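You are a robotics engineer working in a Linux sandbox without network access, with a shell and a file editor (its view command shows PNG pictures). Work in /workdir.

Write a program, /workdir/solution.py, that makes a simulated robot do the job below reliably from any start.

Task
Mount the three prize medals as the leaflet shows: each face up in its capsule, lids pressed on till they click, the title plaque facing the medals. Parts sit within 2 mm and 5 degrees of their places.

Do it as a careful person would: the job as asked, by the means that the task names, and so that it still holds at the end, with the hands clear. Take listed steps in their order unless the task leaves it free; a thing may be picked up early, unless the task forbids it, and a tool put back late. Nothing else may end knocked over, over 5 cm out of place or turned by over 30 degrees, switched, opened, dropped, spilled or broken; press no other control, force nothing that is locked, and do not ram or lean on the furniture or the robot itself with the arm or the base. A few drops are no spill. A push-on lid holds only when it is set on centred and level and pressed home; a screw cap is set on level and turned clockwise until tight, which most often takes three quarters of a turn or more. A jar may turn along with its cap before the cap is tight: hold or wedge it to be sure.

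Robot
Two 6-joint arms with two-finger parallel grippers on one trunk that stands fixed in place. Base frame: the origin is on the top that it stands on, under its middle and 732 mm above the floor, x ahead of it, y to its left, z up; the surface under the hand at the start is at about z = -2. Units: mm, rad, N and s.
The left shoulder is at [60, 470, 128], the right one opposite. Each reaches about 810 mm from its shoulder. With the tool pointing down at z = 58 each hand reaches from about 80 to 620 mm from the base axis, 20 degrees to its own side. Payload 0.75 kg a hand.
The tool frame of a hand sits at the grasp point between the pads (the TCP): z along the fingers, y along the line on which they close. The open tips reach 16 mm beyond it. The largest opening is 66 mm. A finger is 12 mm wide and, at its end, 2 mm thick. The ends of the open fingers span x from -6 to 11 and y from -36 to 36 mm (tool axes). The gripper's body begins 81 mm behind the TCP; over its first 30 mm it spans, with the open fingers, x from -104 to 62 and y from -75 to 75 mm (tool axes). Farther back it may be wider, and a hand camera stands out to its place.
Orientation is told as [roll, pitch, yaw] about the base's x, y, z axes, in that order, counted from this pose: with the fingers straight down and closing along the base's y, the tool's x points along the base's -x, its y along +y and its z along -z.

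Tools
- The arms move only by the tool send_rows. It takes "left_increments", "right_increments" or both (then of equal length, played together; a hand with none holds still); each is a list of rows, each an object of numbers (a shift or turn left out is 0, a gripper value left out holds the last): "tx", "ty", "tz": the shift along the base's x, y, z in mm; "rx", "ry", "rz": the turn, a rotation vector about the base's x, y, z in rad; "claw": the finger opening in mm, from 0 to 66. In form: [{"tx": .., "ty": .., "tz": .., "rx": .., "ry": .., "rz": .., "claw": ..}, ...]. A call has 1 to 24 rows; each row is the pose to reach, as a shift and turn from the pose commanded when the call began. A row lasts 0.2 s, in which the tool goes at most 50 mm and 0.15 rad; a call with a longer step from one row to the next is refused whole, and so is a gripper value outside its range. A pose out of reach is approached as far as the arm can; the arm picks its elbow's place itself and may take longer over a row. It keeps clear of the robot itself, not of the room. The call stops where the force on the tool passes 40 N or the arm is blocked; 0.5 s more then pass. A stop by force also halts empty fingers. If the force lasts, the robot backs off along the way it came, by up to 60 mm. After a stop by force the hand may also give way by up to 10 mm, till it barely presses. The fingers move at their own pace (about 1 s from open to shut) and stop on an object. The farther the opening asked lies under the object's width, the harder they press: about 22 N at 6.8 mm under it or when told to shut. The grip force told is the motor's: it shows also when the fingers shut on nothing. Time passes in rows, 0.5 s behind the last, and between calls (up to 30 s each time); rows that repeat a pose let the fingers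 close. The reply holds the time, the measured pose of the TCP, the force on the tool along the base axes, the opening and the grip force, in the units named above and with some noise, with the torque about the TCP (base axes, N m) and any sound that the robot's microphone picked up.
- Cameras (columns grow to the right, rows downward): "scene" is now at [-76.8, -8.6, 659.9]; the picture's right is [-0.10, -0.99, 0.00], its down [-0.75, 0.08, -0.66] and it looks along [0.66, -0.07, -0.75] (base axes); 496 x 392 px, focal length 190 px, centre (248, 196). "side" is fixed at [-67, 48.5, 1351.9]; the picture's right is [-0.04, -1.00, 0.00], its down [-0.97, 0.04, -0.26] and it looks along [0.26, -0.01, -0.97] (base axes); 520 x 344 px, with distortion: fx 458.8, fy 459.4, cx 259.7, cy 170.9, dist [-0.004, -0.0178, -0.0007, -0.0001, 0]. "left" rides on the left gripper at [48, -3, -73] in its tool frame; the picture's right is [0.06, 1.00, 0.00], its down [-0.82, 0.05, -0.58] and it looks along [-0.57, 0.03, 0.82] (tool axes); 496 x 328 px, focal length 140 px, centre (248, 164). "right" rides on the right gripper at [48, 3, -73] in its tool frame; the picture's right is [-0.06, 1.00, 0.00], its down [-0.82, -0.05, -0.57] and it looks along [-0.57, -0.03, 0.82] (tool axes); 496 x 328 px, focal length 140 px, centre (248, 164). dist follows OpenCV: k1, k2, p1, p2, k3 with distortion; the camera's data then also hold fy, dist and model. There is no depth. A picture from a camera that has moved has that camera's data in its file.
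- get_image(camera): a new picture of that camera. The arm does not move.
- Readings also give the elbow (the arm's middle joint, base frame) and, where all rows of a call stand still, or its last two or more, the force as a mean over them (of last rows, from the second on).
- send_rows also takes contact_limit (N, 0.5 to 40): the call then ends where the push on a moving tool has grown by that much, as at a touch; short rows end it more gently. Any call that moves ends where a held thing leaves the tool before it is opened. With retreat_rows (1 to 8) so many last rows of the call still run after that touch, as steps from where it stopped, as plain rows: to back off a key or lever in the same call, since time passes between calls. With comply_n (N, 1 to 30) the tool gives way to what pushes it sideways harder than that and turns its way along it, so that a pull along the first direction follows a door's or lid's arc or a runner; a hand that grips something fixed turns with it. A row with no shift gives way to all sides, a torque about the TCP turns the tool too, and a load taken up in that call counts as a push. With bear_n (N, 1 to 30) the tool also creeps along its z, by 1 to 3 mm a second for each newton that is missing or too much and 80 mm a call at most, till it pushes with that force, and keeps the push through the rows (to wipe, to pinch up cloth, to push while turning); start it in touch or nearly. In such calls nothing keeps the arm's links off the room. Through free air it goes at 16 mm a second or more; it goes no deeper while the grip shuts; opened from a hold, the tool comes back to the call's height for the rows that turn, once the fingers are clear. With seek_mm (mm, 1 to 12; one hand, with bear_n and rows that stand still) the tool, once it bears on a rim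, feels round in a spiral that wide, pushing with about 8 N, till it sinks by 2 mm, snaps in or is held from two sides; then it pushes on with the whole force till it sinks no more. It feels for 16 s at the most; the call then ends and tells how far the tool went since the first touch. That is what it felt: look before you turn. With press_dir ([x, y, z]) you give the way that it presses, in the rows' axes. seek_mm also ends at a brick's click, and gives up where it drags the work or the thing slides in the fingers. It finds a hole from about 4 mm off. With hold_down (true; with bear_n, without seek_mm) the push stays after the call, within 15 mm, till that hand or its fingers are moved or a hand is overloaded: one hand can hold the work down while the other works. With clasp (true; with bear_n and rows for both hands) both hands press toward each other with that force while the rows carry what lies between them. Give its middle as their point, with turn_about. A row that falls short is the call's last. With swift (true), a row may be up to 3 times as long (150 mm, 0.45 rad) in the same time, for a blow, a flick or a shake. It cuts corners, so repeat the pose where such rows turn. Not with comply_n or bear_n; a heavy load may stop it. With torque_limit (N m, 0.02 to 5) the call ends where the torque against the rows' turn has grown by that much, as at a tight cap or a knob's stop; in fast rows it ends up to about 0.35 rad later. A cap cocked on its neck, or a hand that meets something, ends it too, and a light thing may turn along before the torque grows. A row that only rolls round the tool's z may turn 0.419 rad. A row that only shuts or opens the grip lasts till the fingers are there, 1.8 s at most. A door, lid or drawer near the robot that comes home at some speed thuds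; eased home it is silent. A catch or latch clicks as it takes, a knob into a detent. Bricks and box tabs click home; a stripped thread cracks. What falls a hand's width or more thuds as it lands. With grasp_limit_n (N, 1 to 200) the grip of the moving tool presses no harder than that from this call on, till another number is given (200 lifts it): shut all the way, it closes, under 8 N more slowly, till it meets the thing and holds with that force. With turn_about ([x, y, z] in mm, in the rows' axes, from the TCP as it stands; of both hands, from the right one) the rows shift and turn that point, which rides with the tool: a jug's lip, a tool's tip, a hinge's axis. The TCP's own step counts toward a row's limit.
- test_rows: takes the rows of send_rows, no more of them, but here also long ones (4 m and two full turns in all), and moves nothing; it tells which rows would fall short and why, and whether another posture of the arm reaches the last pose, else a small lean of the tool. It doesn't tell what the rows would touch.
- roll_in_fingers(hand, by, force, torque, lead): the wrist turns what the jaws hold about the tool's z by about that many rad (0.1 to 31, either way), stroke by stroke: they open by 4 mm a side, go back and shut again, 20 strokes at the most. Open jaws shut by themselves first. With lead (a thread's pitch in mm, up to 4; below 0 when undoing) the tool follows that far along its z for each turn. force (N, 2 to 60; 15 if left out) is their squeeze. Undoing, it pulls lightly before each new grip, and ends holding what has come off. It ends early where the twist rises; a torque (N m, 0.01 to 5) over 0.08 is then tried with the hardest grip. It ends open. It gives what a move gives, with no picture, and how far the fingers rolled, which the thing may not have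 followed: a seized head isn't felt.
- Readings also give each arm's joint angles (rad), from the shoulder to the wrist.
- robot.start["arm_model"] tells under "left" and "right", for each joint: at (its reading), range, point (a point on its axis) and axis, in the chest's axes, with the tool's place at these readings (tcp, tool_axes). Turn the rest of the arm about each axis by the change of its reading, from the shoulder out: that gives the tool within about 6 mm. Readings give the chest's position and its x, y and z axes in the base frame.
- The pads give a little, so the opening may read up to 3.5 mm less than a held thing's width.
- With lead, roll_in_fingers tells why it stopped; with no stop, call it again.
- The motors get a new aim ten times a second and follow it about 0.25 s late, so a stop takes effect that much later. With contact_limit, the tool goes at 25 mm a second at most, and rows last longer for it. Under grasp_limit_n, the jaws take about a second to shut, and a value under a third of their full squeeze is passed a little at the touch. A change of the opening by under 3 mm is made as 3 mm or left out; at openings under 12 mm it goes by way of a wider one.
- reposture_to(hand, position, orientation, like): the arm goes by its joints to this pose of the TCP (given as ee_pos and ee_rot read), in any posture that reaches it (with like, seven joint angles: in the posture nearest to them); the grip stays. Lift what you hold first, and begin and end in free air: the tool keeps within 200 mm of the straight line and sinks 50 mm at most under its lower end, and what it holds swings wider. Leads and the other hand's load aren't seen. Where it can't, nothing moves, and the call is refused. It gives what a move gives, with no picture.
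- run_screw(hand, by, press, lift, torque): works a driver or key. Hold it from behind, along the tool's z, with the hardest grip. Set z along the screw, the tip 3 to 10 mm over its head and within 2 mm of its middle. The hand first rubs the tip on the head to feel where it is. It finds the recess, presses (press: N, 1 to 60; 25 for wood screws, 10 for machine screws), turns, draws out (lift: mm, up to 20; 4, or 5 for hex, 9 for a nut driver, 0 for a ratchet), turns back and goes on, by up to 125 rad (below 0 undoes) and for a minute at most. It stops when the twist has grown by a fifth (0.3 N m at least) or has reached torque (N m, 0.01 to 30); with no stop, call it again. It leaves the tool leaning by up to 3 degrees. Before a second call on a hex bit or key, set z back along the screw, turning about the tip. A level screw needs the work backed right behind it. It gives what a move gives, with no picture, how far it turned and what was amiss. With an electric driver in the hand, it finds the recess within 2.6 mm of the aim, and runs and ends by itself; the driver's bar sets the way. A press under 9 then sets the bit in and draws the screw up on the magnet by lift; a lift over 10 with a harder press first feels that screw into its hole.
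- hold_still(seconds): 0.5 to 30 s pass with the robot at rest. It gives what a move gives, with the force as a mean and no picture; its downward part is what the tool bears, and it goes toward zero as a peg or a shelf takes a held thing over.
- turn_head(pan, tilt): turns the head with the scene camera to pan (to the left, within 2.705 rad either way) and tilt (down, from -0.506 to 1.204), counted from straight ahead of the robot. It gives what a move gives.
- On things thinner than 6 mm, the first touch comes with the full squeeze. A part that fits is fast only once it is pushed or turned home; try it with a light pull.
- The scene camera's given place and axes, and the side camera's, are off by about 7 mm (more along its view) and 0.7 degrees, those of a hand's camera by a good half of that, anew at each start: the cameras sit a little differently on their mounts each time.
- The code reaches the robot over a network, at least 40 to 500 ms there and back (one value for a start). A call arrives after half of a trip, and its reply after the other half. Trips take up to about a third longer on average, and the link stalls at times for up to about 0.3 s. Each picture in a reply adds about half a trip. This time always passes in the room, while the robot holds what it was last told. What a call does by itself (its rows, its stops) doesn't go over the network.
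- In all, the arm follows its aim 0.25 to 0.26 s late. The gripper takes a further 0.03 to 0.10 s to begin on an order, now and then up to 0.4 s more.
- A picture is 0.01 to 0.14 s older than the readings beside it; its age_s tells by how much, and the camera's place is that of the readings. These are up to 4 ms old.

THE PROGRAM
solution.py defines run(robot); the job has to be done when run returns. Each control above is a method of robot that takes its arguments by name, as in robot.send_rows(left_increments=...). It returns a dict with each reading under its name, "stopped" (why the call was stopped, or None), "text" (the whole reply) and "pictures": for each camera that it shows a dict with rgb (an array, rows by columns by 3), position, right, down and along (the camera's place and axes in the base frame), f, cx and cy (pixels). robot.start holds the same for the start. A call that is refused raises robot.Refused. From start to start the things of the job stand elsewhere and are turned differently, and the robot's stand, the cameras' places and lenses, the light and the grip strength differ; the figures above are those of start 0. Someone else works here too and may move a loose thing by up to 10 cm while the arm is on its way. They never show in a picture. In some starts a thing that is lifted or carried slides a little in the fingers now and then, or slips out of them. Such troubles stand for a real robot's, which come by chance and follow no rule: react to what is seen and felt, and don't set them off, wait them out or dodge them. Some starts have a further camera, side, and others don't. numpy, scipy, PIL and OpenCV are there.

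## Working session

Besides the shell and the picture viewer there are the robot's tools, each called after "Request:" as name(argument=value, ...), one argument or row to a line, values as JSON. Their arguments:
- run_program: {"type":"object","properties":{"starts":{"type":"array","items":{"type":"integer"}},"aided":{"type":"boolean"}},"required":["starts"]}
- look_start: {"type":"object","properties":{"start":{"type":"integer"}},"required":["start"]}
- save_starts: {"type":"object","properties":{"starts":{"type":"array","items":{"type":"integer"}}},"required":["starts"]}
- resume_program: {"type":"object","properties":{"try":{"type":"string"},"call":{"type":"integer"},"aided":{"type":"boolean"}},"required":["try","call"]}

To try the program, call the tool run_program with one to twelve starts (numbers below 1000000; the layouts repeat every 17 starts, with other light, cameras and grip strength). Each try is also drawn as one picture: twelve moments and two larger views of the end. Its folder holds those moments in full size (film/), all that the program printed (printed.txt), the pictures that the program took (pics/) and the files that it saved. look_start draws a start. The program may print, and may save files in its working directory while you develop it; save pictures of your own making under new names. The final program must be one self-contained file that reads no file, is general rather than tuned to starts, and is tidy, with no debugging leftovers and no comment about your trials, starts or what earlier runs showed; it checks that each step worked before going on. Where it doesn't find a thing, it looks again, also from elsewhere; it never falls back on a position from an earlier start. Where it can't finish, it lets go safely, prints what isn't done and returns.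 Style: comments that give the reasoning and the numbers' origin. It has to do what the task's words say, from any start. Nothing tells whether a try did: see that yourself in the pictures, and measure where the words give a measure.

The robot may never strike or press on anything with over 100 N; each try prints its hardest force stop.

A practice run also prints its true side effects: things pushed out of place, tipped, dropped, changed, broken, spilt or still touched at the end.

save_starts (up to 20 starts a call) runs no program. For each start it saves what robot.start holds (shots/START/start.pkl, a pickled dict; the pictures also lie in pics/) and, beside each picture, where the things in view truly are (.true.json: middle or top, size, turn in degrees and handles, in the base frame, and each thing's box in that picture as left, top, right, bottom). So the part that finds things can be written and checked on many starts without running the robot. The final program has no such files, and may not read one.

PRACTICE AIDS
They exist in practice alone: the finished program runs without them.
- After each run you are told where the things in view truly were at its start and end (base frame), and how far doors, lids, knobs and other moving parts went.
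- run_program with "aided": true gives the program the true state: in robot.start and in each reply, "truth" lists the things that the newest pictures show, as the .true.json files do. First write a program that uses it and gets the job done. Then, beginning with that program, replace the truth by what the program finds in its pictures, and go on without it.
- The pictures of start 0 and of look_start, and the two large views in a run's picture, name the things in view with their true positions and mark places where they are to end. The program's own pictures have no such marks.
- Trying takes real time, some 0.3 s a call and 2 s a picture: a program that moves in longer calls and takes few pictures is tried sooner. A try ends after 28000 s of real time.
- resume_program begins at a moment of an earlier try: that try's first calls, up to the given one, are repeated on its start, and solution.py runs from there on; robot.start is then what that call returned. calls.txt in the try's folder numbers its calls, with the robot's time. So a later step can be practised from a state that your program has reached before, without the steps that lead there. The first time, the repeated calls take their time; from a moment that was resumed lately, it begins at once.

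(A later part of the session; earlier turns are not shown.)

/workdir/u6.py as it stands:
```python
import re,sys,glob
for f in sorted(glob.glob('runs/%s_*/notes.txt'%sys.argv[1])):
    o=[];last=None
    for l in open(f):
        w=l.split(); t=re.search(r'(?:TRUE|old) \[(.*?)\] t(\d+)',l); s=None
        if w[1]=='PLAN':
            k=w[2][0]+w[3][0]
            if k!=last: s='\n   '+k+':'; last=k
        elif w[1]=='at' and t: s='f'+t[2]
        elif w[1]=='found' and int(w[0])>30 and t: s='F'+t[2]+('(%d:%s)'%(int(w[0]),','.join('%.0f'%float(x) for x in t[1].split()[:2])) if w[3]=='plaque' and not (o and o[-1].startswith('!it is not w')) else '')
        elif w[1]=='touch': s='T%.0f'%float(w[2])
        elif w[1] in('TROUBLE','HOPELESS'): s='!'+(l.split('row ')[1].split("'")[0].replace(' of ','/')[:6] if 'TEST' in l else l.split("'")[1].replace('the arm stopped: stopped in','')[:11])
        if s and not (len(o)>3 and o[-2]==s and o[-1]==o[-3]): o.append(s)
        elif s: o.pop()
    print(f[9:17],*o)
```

Request:
run_program(
  starts=[256,257,258,259,260,261,262,263],
  aided=true,
)

```text
start 256: the program ran to its end; ended at 371 s after 242 calls; force stops 0; side effects: none; picture: runs/042_start256/film.png
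truly, at the start (base frame, mm): small capsule cup middle [173.0, 211.0, 6.0], turned -27.0 degrees; bronze prize medal middle [371.0, -68.0, 16.0], turned -92.0 degrees; large capsule cup middle [331.0, 191.0, 13.0], turned -10.0 degrees; gold prize medal middle [368.0, -158.0, 16.0], turned -92.0 degrees; medium capsule cup middle [253.0, 256.0, 9.0], turned -89.0 degrees; silver prize medal middle [374.0, 27.0, 16.0], turned -92.0 degrees; title plaque middle [401.0, 146.0, 21.0], turned -92.0 degrees; small capsule lid middle [332.0, -234.0, 9.0], turned 131.0 degrees; large capsule lid middle [204.0, -383.0, 6.0], turned 56.0 degrees; medium capsule lid middle [170.0, -241.0, 7.0], turned 43.0 degrees; postage printer print key middle [546.0, -439.0, 121.0], slid to -0.0 (shut 0.0, open 3.0); postage printer middle [558.0, -439.0, 53.0], turned -92.0 degrees; numbering press knob middle [273.0, -640.0, 66.0], turned to -0.0 degrees (shut 0.0, open 18.0); library seal press lever middle [288.0, 510.0, 124.0], turned to -0.0 degrees (shut 0.0, open 26.0); numbering press middle [277.0, -640.0, 34.0], turned -92.0 degrees; library seal press seal die middle [315.0, 509.0, 50.0], slid to -0.0 (shut 0.0, open 16.0)
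truly, at the end (base frame, mm): small capsule cup middle [253.0, 11.0, 29.0], turned 15.0 degrees; bronze prize medal middle [371.0, -68.0, 16.0], turned -92.0 degrees; large capsule cup middle [251.0, -64.0, 29.0], turned -36.0 degrees; gold prize medal middle [368.0, -158.0, 16.0], turned -92.0 degrees; medium capsule cup middle [248.0, -143.0, 29.0], turned -107.0 degrees; silver prize medal middle [372.0, 28.0, 16.0], turned -100.0 degrees; title plaque middle [300.0, -66.0, 37.0], turned -92.0 degrees; small capsule lid middle [332.0, -234.0, 9.0], turned 131.0 degrees; large capsule lid middle [204.0, -383.0, 6.0], turned 56.0 degrees; medium capsule lid middle [170.0, -240.0, 7.0], turned 43.0 degrees; library seal press lever middle [288.0, 510.0, 124.0], turned to -0.0 degrees (shut 0.0, open 26.0); library seal press seal die middle [315.0, 509.0, 50.0], slid to -0.0 (shut 0.0, open 16.0); library seal press middle [315.0, 509.0, 41.0], turned -92.0 degrees; numbering press knob middle [273.0, -640.0, 66.0], turned to -0.0 degrees (shut 0.0, open 18.0); postage printer print key middle [546.0, -439.0, 121.0], slid to -0.0 (shut 0.0, open 3.0); hole punch lever middle [299.0, 700.0, 66.0], turned to -0.0 degrees (shut 0.0, open 20.0)
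truly, parts that move: postage printer print key slides from 0 (shut) to 3 (open) mm: -0 at the start, -0 to -0 on the way, -0 at the end; numbering press knob turns from 0 (shut) to 18 (open) degrees: -0 at the start, -0 to -0 on the way, -0 at the end; library seal press lever turns from 0 (shut) to 26 (open) degrees: -0 at the start, -0 to -0 on the way, -0 at the end; library seal press seal die slides from 0 (shut) to 16 (open) mm: -0 at the start, -0 to -0 on the way, -0 at the end; hole punch lever turns from 0 (shut) to 20 (open) degrees: -0 at the start, -0 to -0 on the way, -0 at the end; sleeve heat sealer bar turns from 0 (shut) to 24 (open) degrees: -0 at the start, -0 to -0 on the way, -0 at the end
Not done: large medal, small medal, medium medal, large lid, small lid, medium lid, large capsule, small capsule, medium capsule

start 257: the program ran to its end; ended at 430 s after 290 calls; force stops 0; side effects: none; picture: runs/042_start257/film.png
truly, at the start (base frame, mm): small capsule cup middle [229.0, 273.0, 13.0], turned 105.0 degrees; bronze prize medal middle [366.0, 5.0, 16.0], turned -94.0 degrees; large capsule cup middle [316.0, 286.0, 13.0], turned -2.0 degrees; gold prize medal middle [360.0, -85.0, 16.0], turned -94.0 degrees; medium capsule cup middle [458.0, 245.0, 7.0], turned 172.0 degrees; silver prize medal middle [372.0, 100.0, 16.0], turned -94.0 degrees; title plaque middle [402.0, 218.0, 20.0], turned -94.0 degrees; small capsule lid middle [359.0, -220.0, 9.0], turned 61.0 degrees; large capsule lid middle [226.0, -302.0, 7.0], turned 83.0 degrees; medium capsule lid middle [158.0, -167.0, 6.0], turned 179.0 degrees; medal stand middle [256.0, 12.0, 17.0], turned -94.0 degrees; medal board middle [301.0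, 9.0, 2.0], turned -94.0 degrees; medal leaflet middle [556.0, -55.0, 123.0], turned -97.0 degrees; picture postcard middle [707.0, -81.0, 299.0], turned -94.0 degrees; library seal press lever middle [301.0, 585.0, 123.0], turned to -0.0 degrees (shut 0.0, open 26.0); postage printer print key middle [529.0, -371.0, 120.0], slid to -0.0 (shut 0.0, open 3.0)
truly, at the end (base frame, mm): small capsule cup middle [250.0, 90.0, 29.0], turned 85.0 degrees; bronze prize medal middle [366.0, 5.0, 16.0], turned -94.0 degrees; large capsule cup middle [245.0, 13.0, 29.0], turned -33.0 degrees; gold prize medal middle [360.0, -85.0, 16.0], turned -94.0 degrees; medium capsule cup middle [241.0, -65.0, 29.0], turned 93.0 degrees; silver prize medal middle [372.0, 100.0, 16.0], turned -94.0 degrees; title plaque middle [295.0, 11.0, 36.0], turned -93.0 degrees; small capsule lid middle [359.0, -220.0, 9.0], turned 61.0 degrees; large capsule lid middle [226.0, -302.0, 7.0], turned 83.0 degrees; medium capsule lid middle [158.0, -167.0, 6.0], turned 180.0 degrees; library seal press lever middle [301.0, 585.0, 123.0], turned to -0.0 degrees (shut 0.0, open 26.0); numbering press knob middle [250.0, -564.0, 65.0], turned to -0.0 degrees (shut 0.0, open 18.0); library seal press seal die middle [328.0, 584.0, 49.0], slid to -0.0 (shut 0.0, open 16.0); postage printer print key middle [529.0, -371.0, 120.0], slid to -0.0 (shut 0.0, open 3.0); numbering press middle [254.0, -564.0, 33.0], turned -94.0 degrees; library seal press middle [328.0, 584.0, 40.0], turned -94.0 degrees
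truly, parts that move: library seal press lever turns from 0 (shut) to 26 (open) degrees: -0 at the start, -0 to -0 on the way, -0 at the end; postage printer print key slides from 0 (shut) to 3 (open) mm: -0 at the start, -0 to -0 on the way, -0 at the end; library seal press seal die slides from 0 (shut) to 16 (open) mm: -0 at the start, -0 to -0 on the way, -0 at the end; numbering press knob turns from 0 (shut) to 18 (open) degrees: -0 at the start, -0 to -0 on the way, -0 at the end; sleeve heat sealer bar turns from 0 (shut) to 24 (open) degrees: -0 at the start, -0 to -0 on the way, -0 at the end
Not done: large medal, small medal, medium medal, large lid, small lid, medium lid, large capsule, small capsule, medium capsule

start 258: the program ran to its end; ended at 438 s after 285 calls; force stops 0; side effects: none; picture: runs/042_start258/film.png
truly, at the start (base frame, mm): small capsule cup middle [418.0, 278.0, 9.0], turned 48.0 degrees; bronze prize medal middle [366.0, 32.0, 18.0], turned -85.0 degrees; large capsule cup middle [298.0, 247.0, 15.0], turned 95.0 degrees; gold prize medal middle [373.0, -58.0, 18.0], turned -85.0 degrees; medium capsule cup middle [326.0, 335.0, 15.0], turned -46.0 degrees; silver prize medal middle [358.0, 127.0, 18.0], turned -85.0 degrees; title plaque middle [371.0, 248.0, 23.0], turned -85.0 degrees; small capsule lid middle [411.0, -169.0, 11.0], turned -179.0 degrees; large capsule lid middle [214.0, -286.0, 8.0], turned 76.0 degrees; medium capsule lid middle [311.0, -292.0, 8.0], turned 14.0 degrees; numbering press knob middle [332.0, -548.0, 68.0], turned to -0.0 degrees (shut 0.0, open 18.0); numbering press middle [336.0, -547.0, 36.0], turned -85.0 degrees; postage printer print key middle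 [580.0, -317.0, 123.0], slid to -0.0 (shut 0.0, open 3.0); postcard bundle middle [634.0, -538.0, 48.0], turned -104.0 degrees; postcard bundle middle [623.0, -529.0, 26.0], turned -78.0 degrees; library seal press lever middle [219.0, 597.0, 125.0], turned to -0.0 degrees (shut 0.0, open 26.0)
truly, at the end (base frame, mm): small capsule cup middle [240.0, 99.0, 31.0], turned -15.0 degrees; bronze prize medal middle [366.0, 32.0, 18.0], turned -85.0 degrees; large capsule cup middle [246.0, 22.0, 31.0], turned 56.0 degrees; gold prize medal middle [373.0, -58.0, 18.0], turned -85.0 degrees; medium capsule cup middle [252.0, -55.0, 31.0], turned -103.0 degrees; silver prize medal middle [349.0, 124.0, 19.0], turned -93.0 degrees; title plaque middle [320.0, 156.0, 11.0], turned -97.0 degrees; small capsule lid middle [411.0, -169.0, 11.0], turned -179.0 degrees; large capsule lid middle [214.0, -286.0, 8.0], turned 76.0 degrees; medium capsule lid middle [311.0, -292.0, 8.0], turned 14.0 degrees; numbering press knob middle [332.0, -548.0, 68.0], turned to -0.0 degrees (shut 0.0, open 18.0); library seal press lever middle [219.0, 597.0, 125.0], turned to -0.0 degrees (shut 0.0, open 26.0); library seal press seal die middle [246.0, 599.0, 51.0], slid to -0.0 (shut 0.0, open 16.0); numbering press middle [336.0, -547.0, 36.0], turned -85.0 degrees; library seal press middle [246.0, 599.0, 43.0], turned -85.0 degrees; sleeve heat sealer bar middle [547.0, 393.0, 89.0], turned to -0.0 degrees (shut 0.0, open 24.0)
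truly, parts that move: numbering press knob turns from 0 (shut) to 18 (open) degrees: -0 at the start, -0 to -0 on the way, -0 at the end; postage printer print key slides from 0 (shut) to 3 (open) mm: -0 at the start, -0 to -0 on the way, -0 at the end; library seal press lever turns from 0 (shut) to 26 (open) degrees: -0 at the start, -0 to -0 on the way, -0 at the end; library seal press seal die slides from 0 (shut) to 16 (open) mm: -0 at the start, -0 to -0 on the way, -0 at the end; sleeve heat sealer bar turns from 0 (shut) to 24 (open) degrees: -0 at the start, -0 to -0 on the way, -0 at the end
title plaque: it is not to be found
Not done: large medal, small medal, medium medal, large lid, small lid, medium lid, large capsule, small capsule, medium capsule, title plaque

start 259: the program ran to its end; ended at 478 s after 251 calls; force stops 0; side effects: none; picture: runs/042_start259/film.png
truly, at the start (base frame, mm): small capsule cup middle [447.0, 216.0, 21.0], turned -8.0 degrees; bronze prize medal middle [383.0, -4.0, 24.0], turned -91.0 degrees; large capsule cup middle [300.0, 188.0, 21.0], turned 31.0 degrees; gold prize medal middle [381.0, -94.0, 24.0], turned -91.0 degrees; medium capsule cup middle [328.0, 267.0, 21.0], turned -106.0 degrees; silver prize medal middle [386.0, 91.0, 24.0], turned -91.0 degrees; title plaque middle [412.0, 210.0, 28.0], turned -91.0 degrees; small capsule lid middle [405.0, -198.0, 17.0], turned 82.0 degrees; large capsule lid middle [265.0, -308.0, 17.0], turned -89.0 degrees; medium capsule lid middle [173.0, -177.0, 11.0], turned -148.0 degrees; medal stand middle [273.0, -2.0, 25.0], turned -91.0 degrees; sleeve heat sealer bar middle [601.0, 335.0, 95.0], turned to -0.0 degrees (shut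 0.0, open 24.0); medal board middle [318.0, -3.0, 10.0], turned -91.0 degrees; sleeve heat sealer middle [590.0, 335.0, 36.0], turned -91.0 degrees; library seal press lever middle [297.0, 573.0, 131.0], turned to -0.0 degrees (shut 0.0, open 26.0); library seal press seal die middle [324.0, 572.0, 57.0], slid to -0.0 (shut 0.0, open 16.0)
truly, at the end (base frame, mm): small capsule cup middle [264.0, 75.0, 37.0], turned -95.0 degrees; bronze prize medal middle [383.0, -4.0, 24.0], turned -91.0 degrees; large capsule cup middle [263.0, -1.0, 37.0], turned 12.0 degrees; gold prize medal middle [381.0, -94.0, 24.0], turned -91.0 degrees; medium capsule cup middle [261.0, -78.0, 37.0], turned -138.0 degrees; silver prize medal middle [386.0, 91.0, 24.0], turned -91.0 degrees; title plaque middle [381.0, 189.0, 14.0], turned -94.0 degrees; small capsule lid middle [405.0, -198.0, 17.0], turned 82.0 degrees; large capsule lid middle [265.0, -307.0, 17.0], turned -89.0 degrees; medium capsule lid middle [173.0, -177.0, 11.0], turned -148.0 degrees; library seal press lever middle [297.0, 573.0, 131.0], turned to -0.0 degrees (shut 0.0, open 26.0); numbering press knob middle [288.0, -577.0, 73.0], turned to -0.0 degrees (shut 0.0, open 18.0); library seal press seal die middle [324.0, 572.0, 57.0], slid to -0.0 (shut 0.0, open 16.0); library seal press middle [324.0, 572.0, 48.0], turned -91.0 degrees; numbering press middle [292.0, -577.0, 41.0], turned -91.0 degrees; postage printer print key middle [560.0, -374.0, 128.0], slid to -0.0 (shut 0.0, open 3.0)
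truly, parts that move: sleeve heat sealer bar turns from 0 (shut) to 24 (open) degrees: -0 at the start, -0 to -0 on the way, -0 at the end; library seal press lever turns from 0 (shut) to 26 (open) degrees: -0 at the start, -0 to -0 on the way, -0 at the end; library seal press seal die slides from 0 (shut) to 16 (open) mm: -0 at the start, -0 to -0 on the way, -0 at the end; numbering press knob turns from 0 (shut) to 18 (open) degrees: -0 at the start, -0 to -0 on the way, -0 at the end; postage printer print key slides from 0 (shut) to 3 (open) mm: -0 at the start, -0 to -0 on the way, -0 at the end; coin counting bank zero key slides from 0 (shut) to 3 (open) mm: -0 at the start, -0 to -0 on the way, -0 at the end
title plaque: it is not to be found
Not done: large medal, small medal, medium medal, large lid, small lid, medium lid, large capsule, small capsule, medium capsule, title plaque

start 260: the program ran to its end; ended at 555 s after 284 calls; force stops 0; side effects: none; picture: runs/042_start260/film.png
truly, at the start (base frame, mm): small capsule cup middle [232.0, 197.0, 20.0], turned 96.0 degrees; bronze prize medal middle [400.0, -92.0, 23.0], turned -90.0 degrees; large capsule cup middle [254.0, 124.0, 20.0], turned -170.0 degrees; gold prize medal middle [400.0, -182.0, 23.0], turned -90.0 degrees; medium capsule cup middle [415.0, 206.0, 20.0], turned -2.0 degrees; silver prize medal middle [399.0, 3.0, 23.0], turned -90.0 degrees; title plaque middle [421.0, 123.0, 27.0], turned -90.0 degrees; small capsule lid middle [392.0, -342.0, 16.0], turned -51.0 degrees; large capsule lid middle [245.0, -370.0, 16.0], turned 61.0 degrees; medium capsule lid middle [266.0, -266.0, 16.0], turned -90.0 degrees; medal stand middle [290.0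, -93.0, 24.0], turned -90.0 degrees; medal board middle [335.0, -93.0, 9.0], turned -90.0 degrees; library seal press lever middle [294.0, 482.0, 130.0], turned to -0.0 degrees (shut 0.0, open 26.0); sleeve heat sealer bar middle [606.0, 254.0, 93.0], turned to -0.0 degrees (shut 0.0, open 24.0); medal leaflet middle [596.0, -158.0, 130.0], turned -88.0 degrees; library seal press seal die middle [321.0, 482.0, 56.0], slid to -0.0 (shut 0.0, open 16.0)
truly, at the end (base frame, mm): small capsule cup middle [278.0, -17.0, 36.0], turned 88.0 degrees; bronze prize medal middle [400.0, -92.0, 23.0], turned -90.0 degrees; large capsule cup middle [279.0, -93.0, 36.0], turned -176.0 degrees; gold prize medal middle [400.0, -182.0, 23.0], turned -90.0 degrees; medium capsule cup middle [279.0, -172.0, 36.0], turned -69.0 degrees; silver prize medal middle [395.0, 3.0, 23.0], turned -73.0 degrees; title plaque middle [367.0, 37.0, 13.0], turned -104.0 degrees; small capsule lid middle [392.0, -342.0, 16.0], turned -51.0 degrees; large capsule lid middle [245.0, -370.0, 16.0], turned 61.0 degrees; medium capsule lid middle [266.0, -265.0, 16.0], turned -90.0 degrees; library seal press lever middle [294.0, 482.0, 130.0], turned to -0.0 degrees (shut 0.0, open 26.0); library seal press seal die middle [321.0, 482.0, 56.0], slid to -0.0 (shut 0.0, open 16.0); library seal press middle [321.0, 482.0, 47.0], turned -90.0 degrees; hole punch lever middle [297.0, 672.0, 72.0], turned to -0.0 degrees (shut 0.0, open 20.0); numbering press knob middle [324.0, -668.0, 72.0], turned to -0.0 degrees (shut 0.0, open 18.0); postage printer print key middle [589.0, -456.0, 127.0], slid to -0.0 (shut 0.0, open 3.0)
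truly, parts that move: library seal press lever turns from 0 (shut) to 26 (open) degrees: -0 at the start, -0 to -0 on the way, -0 at the end; sleeve heat sealer bar turns from 0 (shut) to 24 (open) degrees: -0 at the start, -0 to -0 on the way, -0 at the end; library seal press seal die slides from 0 (shut) to 16 (open) mm: -0 at the start, -0 to -0 on the way, -0 at the end; hole punch lever turns from 0 (shut) to 20 (open) degrees: -0 at the start, -0 to -0 on the way, -0 at the end; numbering press knob turns from 0 (shut) to 18 (open) degrees: -0 at the start, -0 to -0 on the way, -0 at the end; postage printer print key slides from 0 (shut) to 3 (open) mm: -0 at the start, -0 to -0 on the way, -0 at the end; coin counting bank zero key slides from 0 (shut) to 3 (open) mm: -0 at the start, -0 to -0 on the way, -0 at the end
title plaque: it is not to be found
Not done: large medal, small medal, medium medal, large lid, small lid, medium lid, large capsule, small capsule, medium capsule, title plaque

start 261: the program ran to its end; ended at 361 s after 205 calls; force stops 0; side effects: none; picture: runs/042_start261/film.png
truly, at the start (base frame, mm): small capsule cup middle [287.0, 221.0, 17.0], turned 75.0 degrees; bronze prize medal middle [398.0, -2.0, 20.0], turned -95.0 degrees; large capsule cup middle [362.0, 283.0, 17.0], turned 108.0 degrees; gold prize medal middle [389.0, -92.0, 20.0], turned -95.0 degrees; medium capsule cup middle [456.0, 297.0, 17.0], turned 98.0 degrees; silver prize medal middle [407.0, 92.0, 20.0], turned -95.0 degrees; title plaque middle [441.0, 209.0, 25.0], turned -95.0 degrees; small capsule lid middle [414.0, -204.0, 13.0], turned 114.0 degrees; large capsule lid middle [262.0, -341.0, -1.0], turned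 96.0 degrees; medium capsule lid middle [216.0, -156.0, 13.0], turned 141.0 degrees; medal stand middle [288.0, 8.0, 22.0], turned -95.0 degrees; medal board middle [333.0, 4.0, 7.0], turned -95.0 degrees; medal leaflet middle [592.0, -28.0, 127.0], turned -99.0 degrees; library seal press lever middle [352.0, 580.0, 128.0], turned to -0.0 degrees (shut 0.0, open 26.0); library seal press seal die middle [379.0, 577.0, 54.0], slid to -0.0 (shut 0.0, open 16.0); sleeve heat sealer bar middle [639.0, 321.0, 91.0], turned to -0.0 degrees (shut 0.0, open 24.0)
truly, at the end (base frame, mm): small capsule cup middle [285.0, 86.0, 33.0], turned 63.0 degrees; bronze prize medal middle [398.0, -2.0, 20.0], turned -95.0 degrees; large capsule cup middle [278.0, 10.0, 33.0], turned 79.0 degrees; gold prize medal middle [389.0, -92.0, 20.0], turned -95.0 degrees; medium capsule cup middle [270.0, -68.0, 33.0], turned 54.0 degrees; silver prize medal middle [402.0, 92.0, 20.0], turned -90.0 degrees; title plaque middle [377.0, 126.0, 11.0], turned -106.0 degrees; small capsule lid middle [414.0, -204.0, 13.0], turned 114.0 degrees; large capsule lid middle [262.0, -341.0, -1.0], turned 96.0 degrees; medium capsule lid middle [215.0, -155.0, 13.0], turned 141.0 degrees; library seal press lever middle [352.0, 580.0, 128.0], turned to -0.0 degrees (shut 0.0, open 26.0); numbering press knob middle [263.0, -567.0, 70.0], turned to -0.0 degrees (shut 0.0, open 18.0); library seal press seal die middle [379.0, 577.0, 54.0], slid to -0.0 (shut 0.0, open 16.0); numbering press middle [267.0, -567.0, 38.0], turned -95.0 degrees; postage printer print key middle [548.0, -383.0, 125.0], slid to -0.0 (shut 0.0, open 3.0); library seal press middle [379.0, 577.0, 45.0], turned -95.0 degrees
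truly, parts that move: library seal press lever turns from 0 (shut) to 26 (open) degrees: -0 at the start, -0 to -0 on the way, -0 at the end; library seal press seal die slides from 0 (shut) to 16 (open) mm: -0 at the start, -0 to -0 on the way, -0 at the end; sleeve heat sealer bar turns from 0 (shut) to 24 (open) degrees: -0 at the start, -0 to -0 on the way, -0 at the end; numbering press knob turns from 0 (shut) to 18 (open) degrees: -0 at the start, -0 to -0 on the way, -0 at the end; postage printer print key slides from 0 (shut) to 3 (open) mm: -0 at the start, -0 to -0 on the way, -0 at the end; hole punch lever turns from 0 (shut) to 20 (open) degrees: -0 at the start, -0 to -0 on the way, -0 at the end
title plaque: neither hand can take it
Not done: large medal, small medal, medium medal, large lid, small lid, medium lid, large capsule, small capsule, medium capsule, title plaque

start 262: the program ran to its end; ended at 425 s after 256 calls; force stops 0; side effects: none; picture: runs/042_start262/film.png
truly, at the start (base frame, mm): small capsule cup middle [250.0, 349.0, 20.0], turned -164.0 degrees; bronze prize medal middle [378.0, 68.0, 23.0], turned -86.0 degrees; large capsule cup middle [182.0, 324.0, 20.0], turned -20.0 degrees; gold prize medal middle [384.0, -22.0, 23.0], turned -86.0 degrees; medium capsule cup middle [174.0, -17.0, 13.0], turned -6.0 degrees; silver prize medal middle [371.0, 163.0, 23.0], turned -86.0 degrees; title plaque middle [385.0, 284.0, 28.0], turned -86.0 degrees; small capsule lid middle [406.0, -151.0, 16.0], turned 166.0 degrees; large capsule lid middle [172.0, -173.0, 2.0], turned 85.0 degrees; medium capsule lid middle [367.0, -236.0, 16.0], turned -64.0 degrees; numbering press knob middle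 [340.0, -512.0, 73.0], turned to -0.0 degrees (shut 0.0, open 18.0); numbering press middle [343.0, -511.0, 41.0], turned -86.0 degrees; postage printer print key middle [590.0, -283.0, 128.0], slid to -0.0 (shut 0.0, open 3.0); postcard bundle middle [642.0, -505.0, 53.0], turned -105.0 degrees; postcard bundle middle [630.0, -495.0, 31.0], turned -79.0 degrees; postcard bundle middle [636.0, -500.0, 9.0], turned -96.0 degrees
truly, at the end (base frame, mm): small capsule cup middle [252.0, 136.0, 36.0], turned 170.0 degrees; bronze prize medal middle [378.0, 68.0, 23.0], turned -86.0 degrees; large capsule cup middle [258.0, 60.0, 36.0], turned -10.0 degrees; gold prize medal middle [384.0, -22.0, 23.0], turned -86.0 degrees; medium capsule cup middle [264.0, -19.0, 36.0], turned -29.0 degrees; silver prize medal middle [371.0, 163.0, 23.0], turned -86.0 degrees; title plaque middle [348.0, 268.0, 14.0], turned -80.0 degrees; small capsule lid middle [406.0, -151.0, 16.0], turned 166.0 degrees; large capsule lid middle [172.0, -173.0, 2.0], turned 85.0 degrees; medium capsule lid middle [367.0, -236.0, 16.0], turned -64.0 degrees; numbering press knob middle [340.0, -512.0, 73.0], turned to -0.0 degrees (shut 0.0, open 18.0); library seal press lever middle [235.0, 634.0, 130.0], turned to -0.0 degrees (shut 0.0, open 26.0); numbering press middle [343.0, -511.0, 41.0], turned -86.0 degrees; library seal press seal die middle [262.0, 636.0, 56.0], slid to -0.0 (shut 0.0, open 16.0); library seal press middle [262.0, 636.0, 48.0], turned -86.0 degrees; sleeve heat sealer bar middle [562.0, 427.0, 94.0], turned to -0.0 degrees (shut 0.0, open 24.0)
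truly, parts that move: numbering press knob turns from 0 (shut) to 18 (open) degrees: -0 at the start, -0 to -0 on the way, -0 at the end; postage printer print key slides from 0 (shut) to 3 (open) mm: -0 at the start, -0 to -0 on the way, -0 at the end; library seal press lever turns from 0 (shut) to 26 (open) degrees: -0 at the start, -0 to -0 on the way, -0 at the end; library seal press seal die slides from 0 (shut) to 16 (open) mm: -0 at the start, -0 to -0 on the way, -0 at the end; sleeve heat sealer bar turns from 0 (shut) to 24 (open) degrees: -0 at the start, -0 to -0 on the way, -0 at the end
title plaque: it is not to be found
Not done: large medal, small medal, medium medal, large lid, small lid, medium lid, large capsule, small capsule, medium capsule, title plaque

start 263: the program ran to its end; ended at 455 s after 274 calls; force stops 0; side effects: none; picture: runs/042_start263/film.png
truly, at the start (base frame, mm): small capsule cup middle [299.0, 266.0, 21.0], turned -138.0 degrees; bronze prize medal middle [396.0, -46.0, 24.0], turned -97.0 degrees; large capsule cup middle [384.0, 256.0, 21.0], turned 108.0 degrees; gold prize medal middle [385.0, -136.0, 24.0], turned -97.0 degrees; medium capsule cup middle [221.0, 254.0, 14.0], turned -160.0 degrees; silver prize medal middle [407.0, 48.0, 24.0], turned -97.0 degrees; title plaque middle [444.0, 164.0, 28.0], turned -97.0 degrees; small capsule lid middle [369.0, -269.0, 17.0], turned 97.0 degrees; large capsule lid middle [206.0, -357.0, 11.0], turned 15.0 degrees; medium capsule lid middle [254.0, -215.0, 17.0], turned -55.0 degrees; library seal press lever middle [363.0, 536.0, 131.0], turned to -0.0 degrees (shut 0.0, open 26.0); medal stand middle [287.0, -34.0, 25.0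], turned -97.0 degrees; medal board middle [331.0, -39.0, 10.0], turned -97.0 degrees; library seal press seal die middle [390.0, 533.0, 57.0], slid to -0.0 (shut 0.0, open 16.0); library seal press middle [390.0, 533.0, 48.0], turned -97.0 degrees; medal leaflet middle [591.0, -79.0, 131.0], turned -92.0 degrees
truly, at the end (base frame, mm): small capsule cup middle [285.0, 44.0, 37.0], turned -163.0 degrees; bronze prize medal middle [396.0, -46.0, 24.0], turned -97.0 degrees; large capsule cup middle [276.0, -32.0, 37.0], turned 79.0 degrees; gold prize medal middle [385.0, -136.0, 24.0], turned -97.0 degrees; medium capsule cup middle [267.0, -110.0, 37.0], turned 128.0 degrees; silver prize medal middle [407.0, 48.0, 24.0], turned -97.0 degrees; title plaque middle [424.0, 125.0, 20.0], turned -80.0 degrees; small capsule lid middle [368.0, -269.0, 17.0], turned 97.0 degrees; large capsule lid middle [206.0, -357.0, 11.0], turned 16.0 degrees; medium capsule lid middle [254.0, -215.0, 17.0], turned -55.0 degrees; library seal press lever middle [363.0, 536.0, 131.0], turned to -0.0 degrees (shut 0.0, open 26.0); library seal press seal die middle [390.0, 533.0, 57.0], slid to -0.0 (shut 0.0, open 16.0); numbering press knob middle [249.0, -608.0, 73.0], turned to -0.0 degrees (shut 0.0, open 18.0); library seal press middle [390.0, 533.0, 48.0], turned -97.0 degrees; postage printer print key middle [538.0, -431.0, 129.0], slid to -0.0 (shut 0.0, open 3.0); numbering press middle [252.0, -609.0, 41.0], turned -97.0 degrees
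truly, parts that move: library seal press lever turns from 0 (shut) to 26 (open) degrees: -0 at the start, -0 to -0 on the way, -0 at the end; library seal press seal die slides from 0 (shut) to 16 (open) mm: -0 at the start, -0 to -0 on the way, -0 at the end; numbering press knob turns from 0 (shut) to 18 (open) degrees: -0 at the start, -0 to -0 on the way, -0 at the end; postage printer print key slides from 0 (shut) to 3 (open) mm: -0 at the start, -0 to -0 on the way, -0 at the end; sleeve heat sealer bar turns from 0 (shut) to 24 (open) degrees: -0 at the start, -0 to -0 on the way, -0 at the end; hole punch lever turns from 0 (shut) to 20 (open) degrees: -0 at the start, -0 to -0 on the way, -0 at the end
title plaque: it is not to be found
Not done: large medal, small medal, medium medal, large lid, small lid, medium lid, large capsule, small capsule, medium capsule, title plaque
```

```bash
cd /workdir && ls && wc -l p*.py && python3 u6.py 042 | head -150
```

```text
arm0.py
arm1.py
ba.py
ba2.py
ba3.py
ba4.py
by.py
c1.py
cal.py
cl.py
dev.py
e.py
ed.py
em.py
f.sh
fa.py
face_large.npy
face_medium.npy
face_small.npy
faces0.pkl
faces1.pkl
faces2.pkl
faces3.pkl
fb.py
fin.py
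fing.pkl
fing.py
id.py
keep
kin.py
lf.py
mk.sh
mont.py
nt.sh
o1.txt
o2.txt
o3.txt
old
ov.py
p1_geom.py
p2_vision.py
p3_arm.py
p4_job.py
pics
pl.py
rec.py
res.py
runs
sh.py
shots
solution.py
st.py
st2.py
start0
t.py
t10.py
t2.py
t3.py
t4.py
t5.py
t6.py
t7.py
t8.py
t9.py
t_cup.py
t_drop.py
t_flip.py
t_lid.py
t_pd.py
t_plq.py
t_run.py
tab.pkl
tr.py
u1.py
u2.py
u3.py
u4.py
u5.py
u6.py
u7.py
v
w1.py
w2.py
w3.py
w4.py
w5.py
w6.py
w7.py
w8.py
w9.py
x1.py
x2.py
x3.py
x4.py
x5.py
x6.py
y1.py
y2.pkl
y2.py
y3.py
y4.py
y5.py
y6.py
y7.py
z1.py
z2.py
z3.py
z4.py
  123 p1_geom.py
  473 p2_vision.py
  313 p3_arm.py
  805 p4_job.py
    8 pl.py
 1722 total
start256 
   lc: 
   sc: 
   mc: 
   tp: !9/19 F0(177:86,115) !4/13 F0(201:84,100) T0
start257 
   lc: ! row 17 (le F0 T-0 
   sc: 
   mc: 
   tp: !3/19 F0(210:132,212) !3/19 F0(251:132,214) T-0
start258 
   lc: 
   sc: 
   mc: 
   tp: !7/19 F11(164:113,142) !4/15 T-7 !it is not t
start259 
   lc: 
   sc: 
   mc: 
   tp: !5/19 T-7 F90(201:103,193) !it is not w !it is not t
start260 
   lc: 
   sc: 
   mc: 
   tp: !8/19 F90(164:78,129) !where no ha F90(183:78,129) !where no ha T-6 !it is not t
start261 
   lc: 
   sc: 
   mc: 
   tp: !it is not w F0 !8/19 F90(185:77,126) !where no ha F90(204:77,126) !neither han
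start262 
   lc: !it is not w F0 T-0 
   sc: 
   mc: 
   tp: !4/19 T-5 !it is not t
start263 
   lc: 
   sc: 
   mc: 
   tp: !3/19 F0(153:132,215) !6/19 T-5 !it is not t
```

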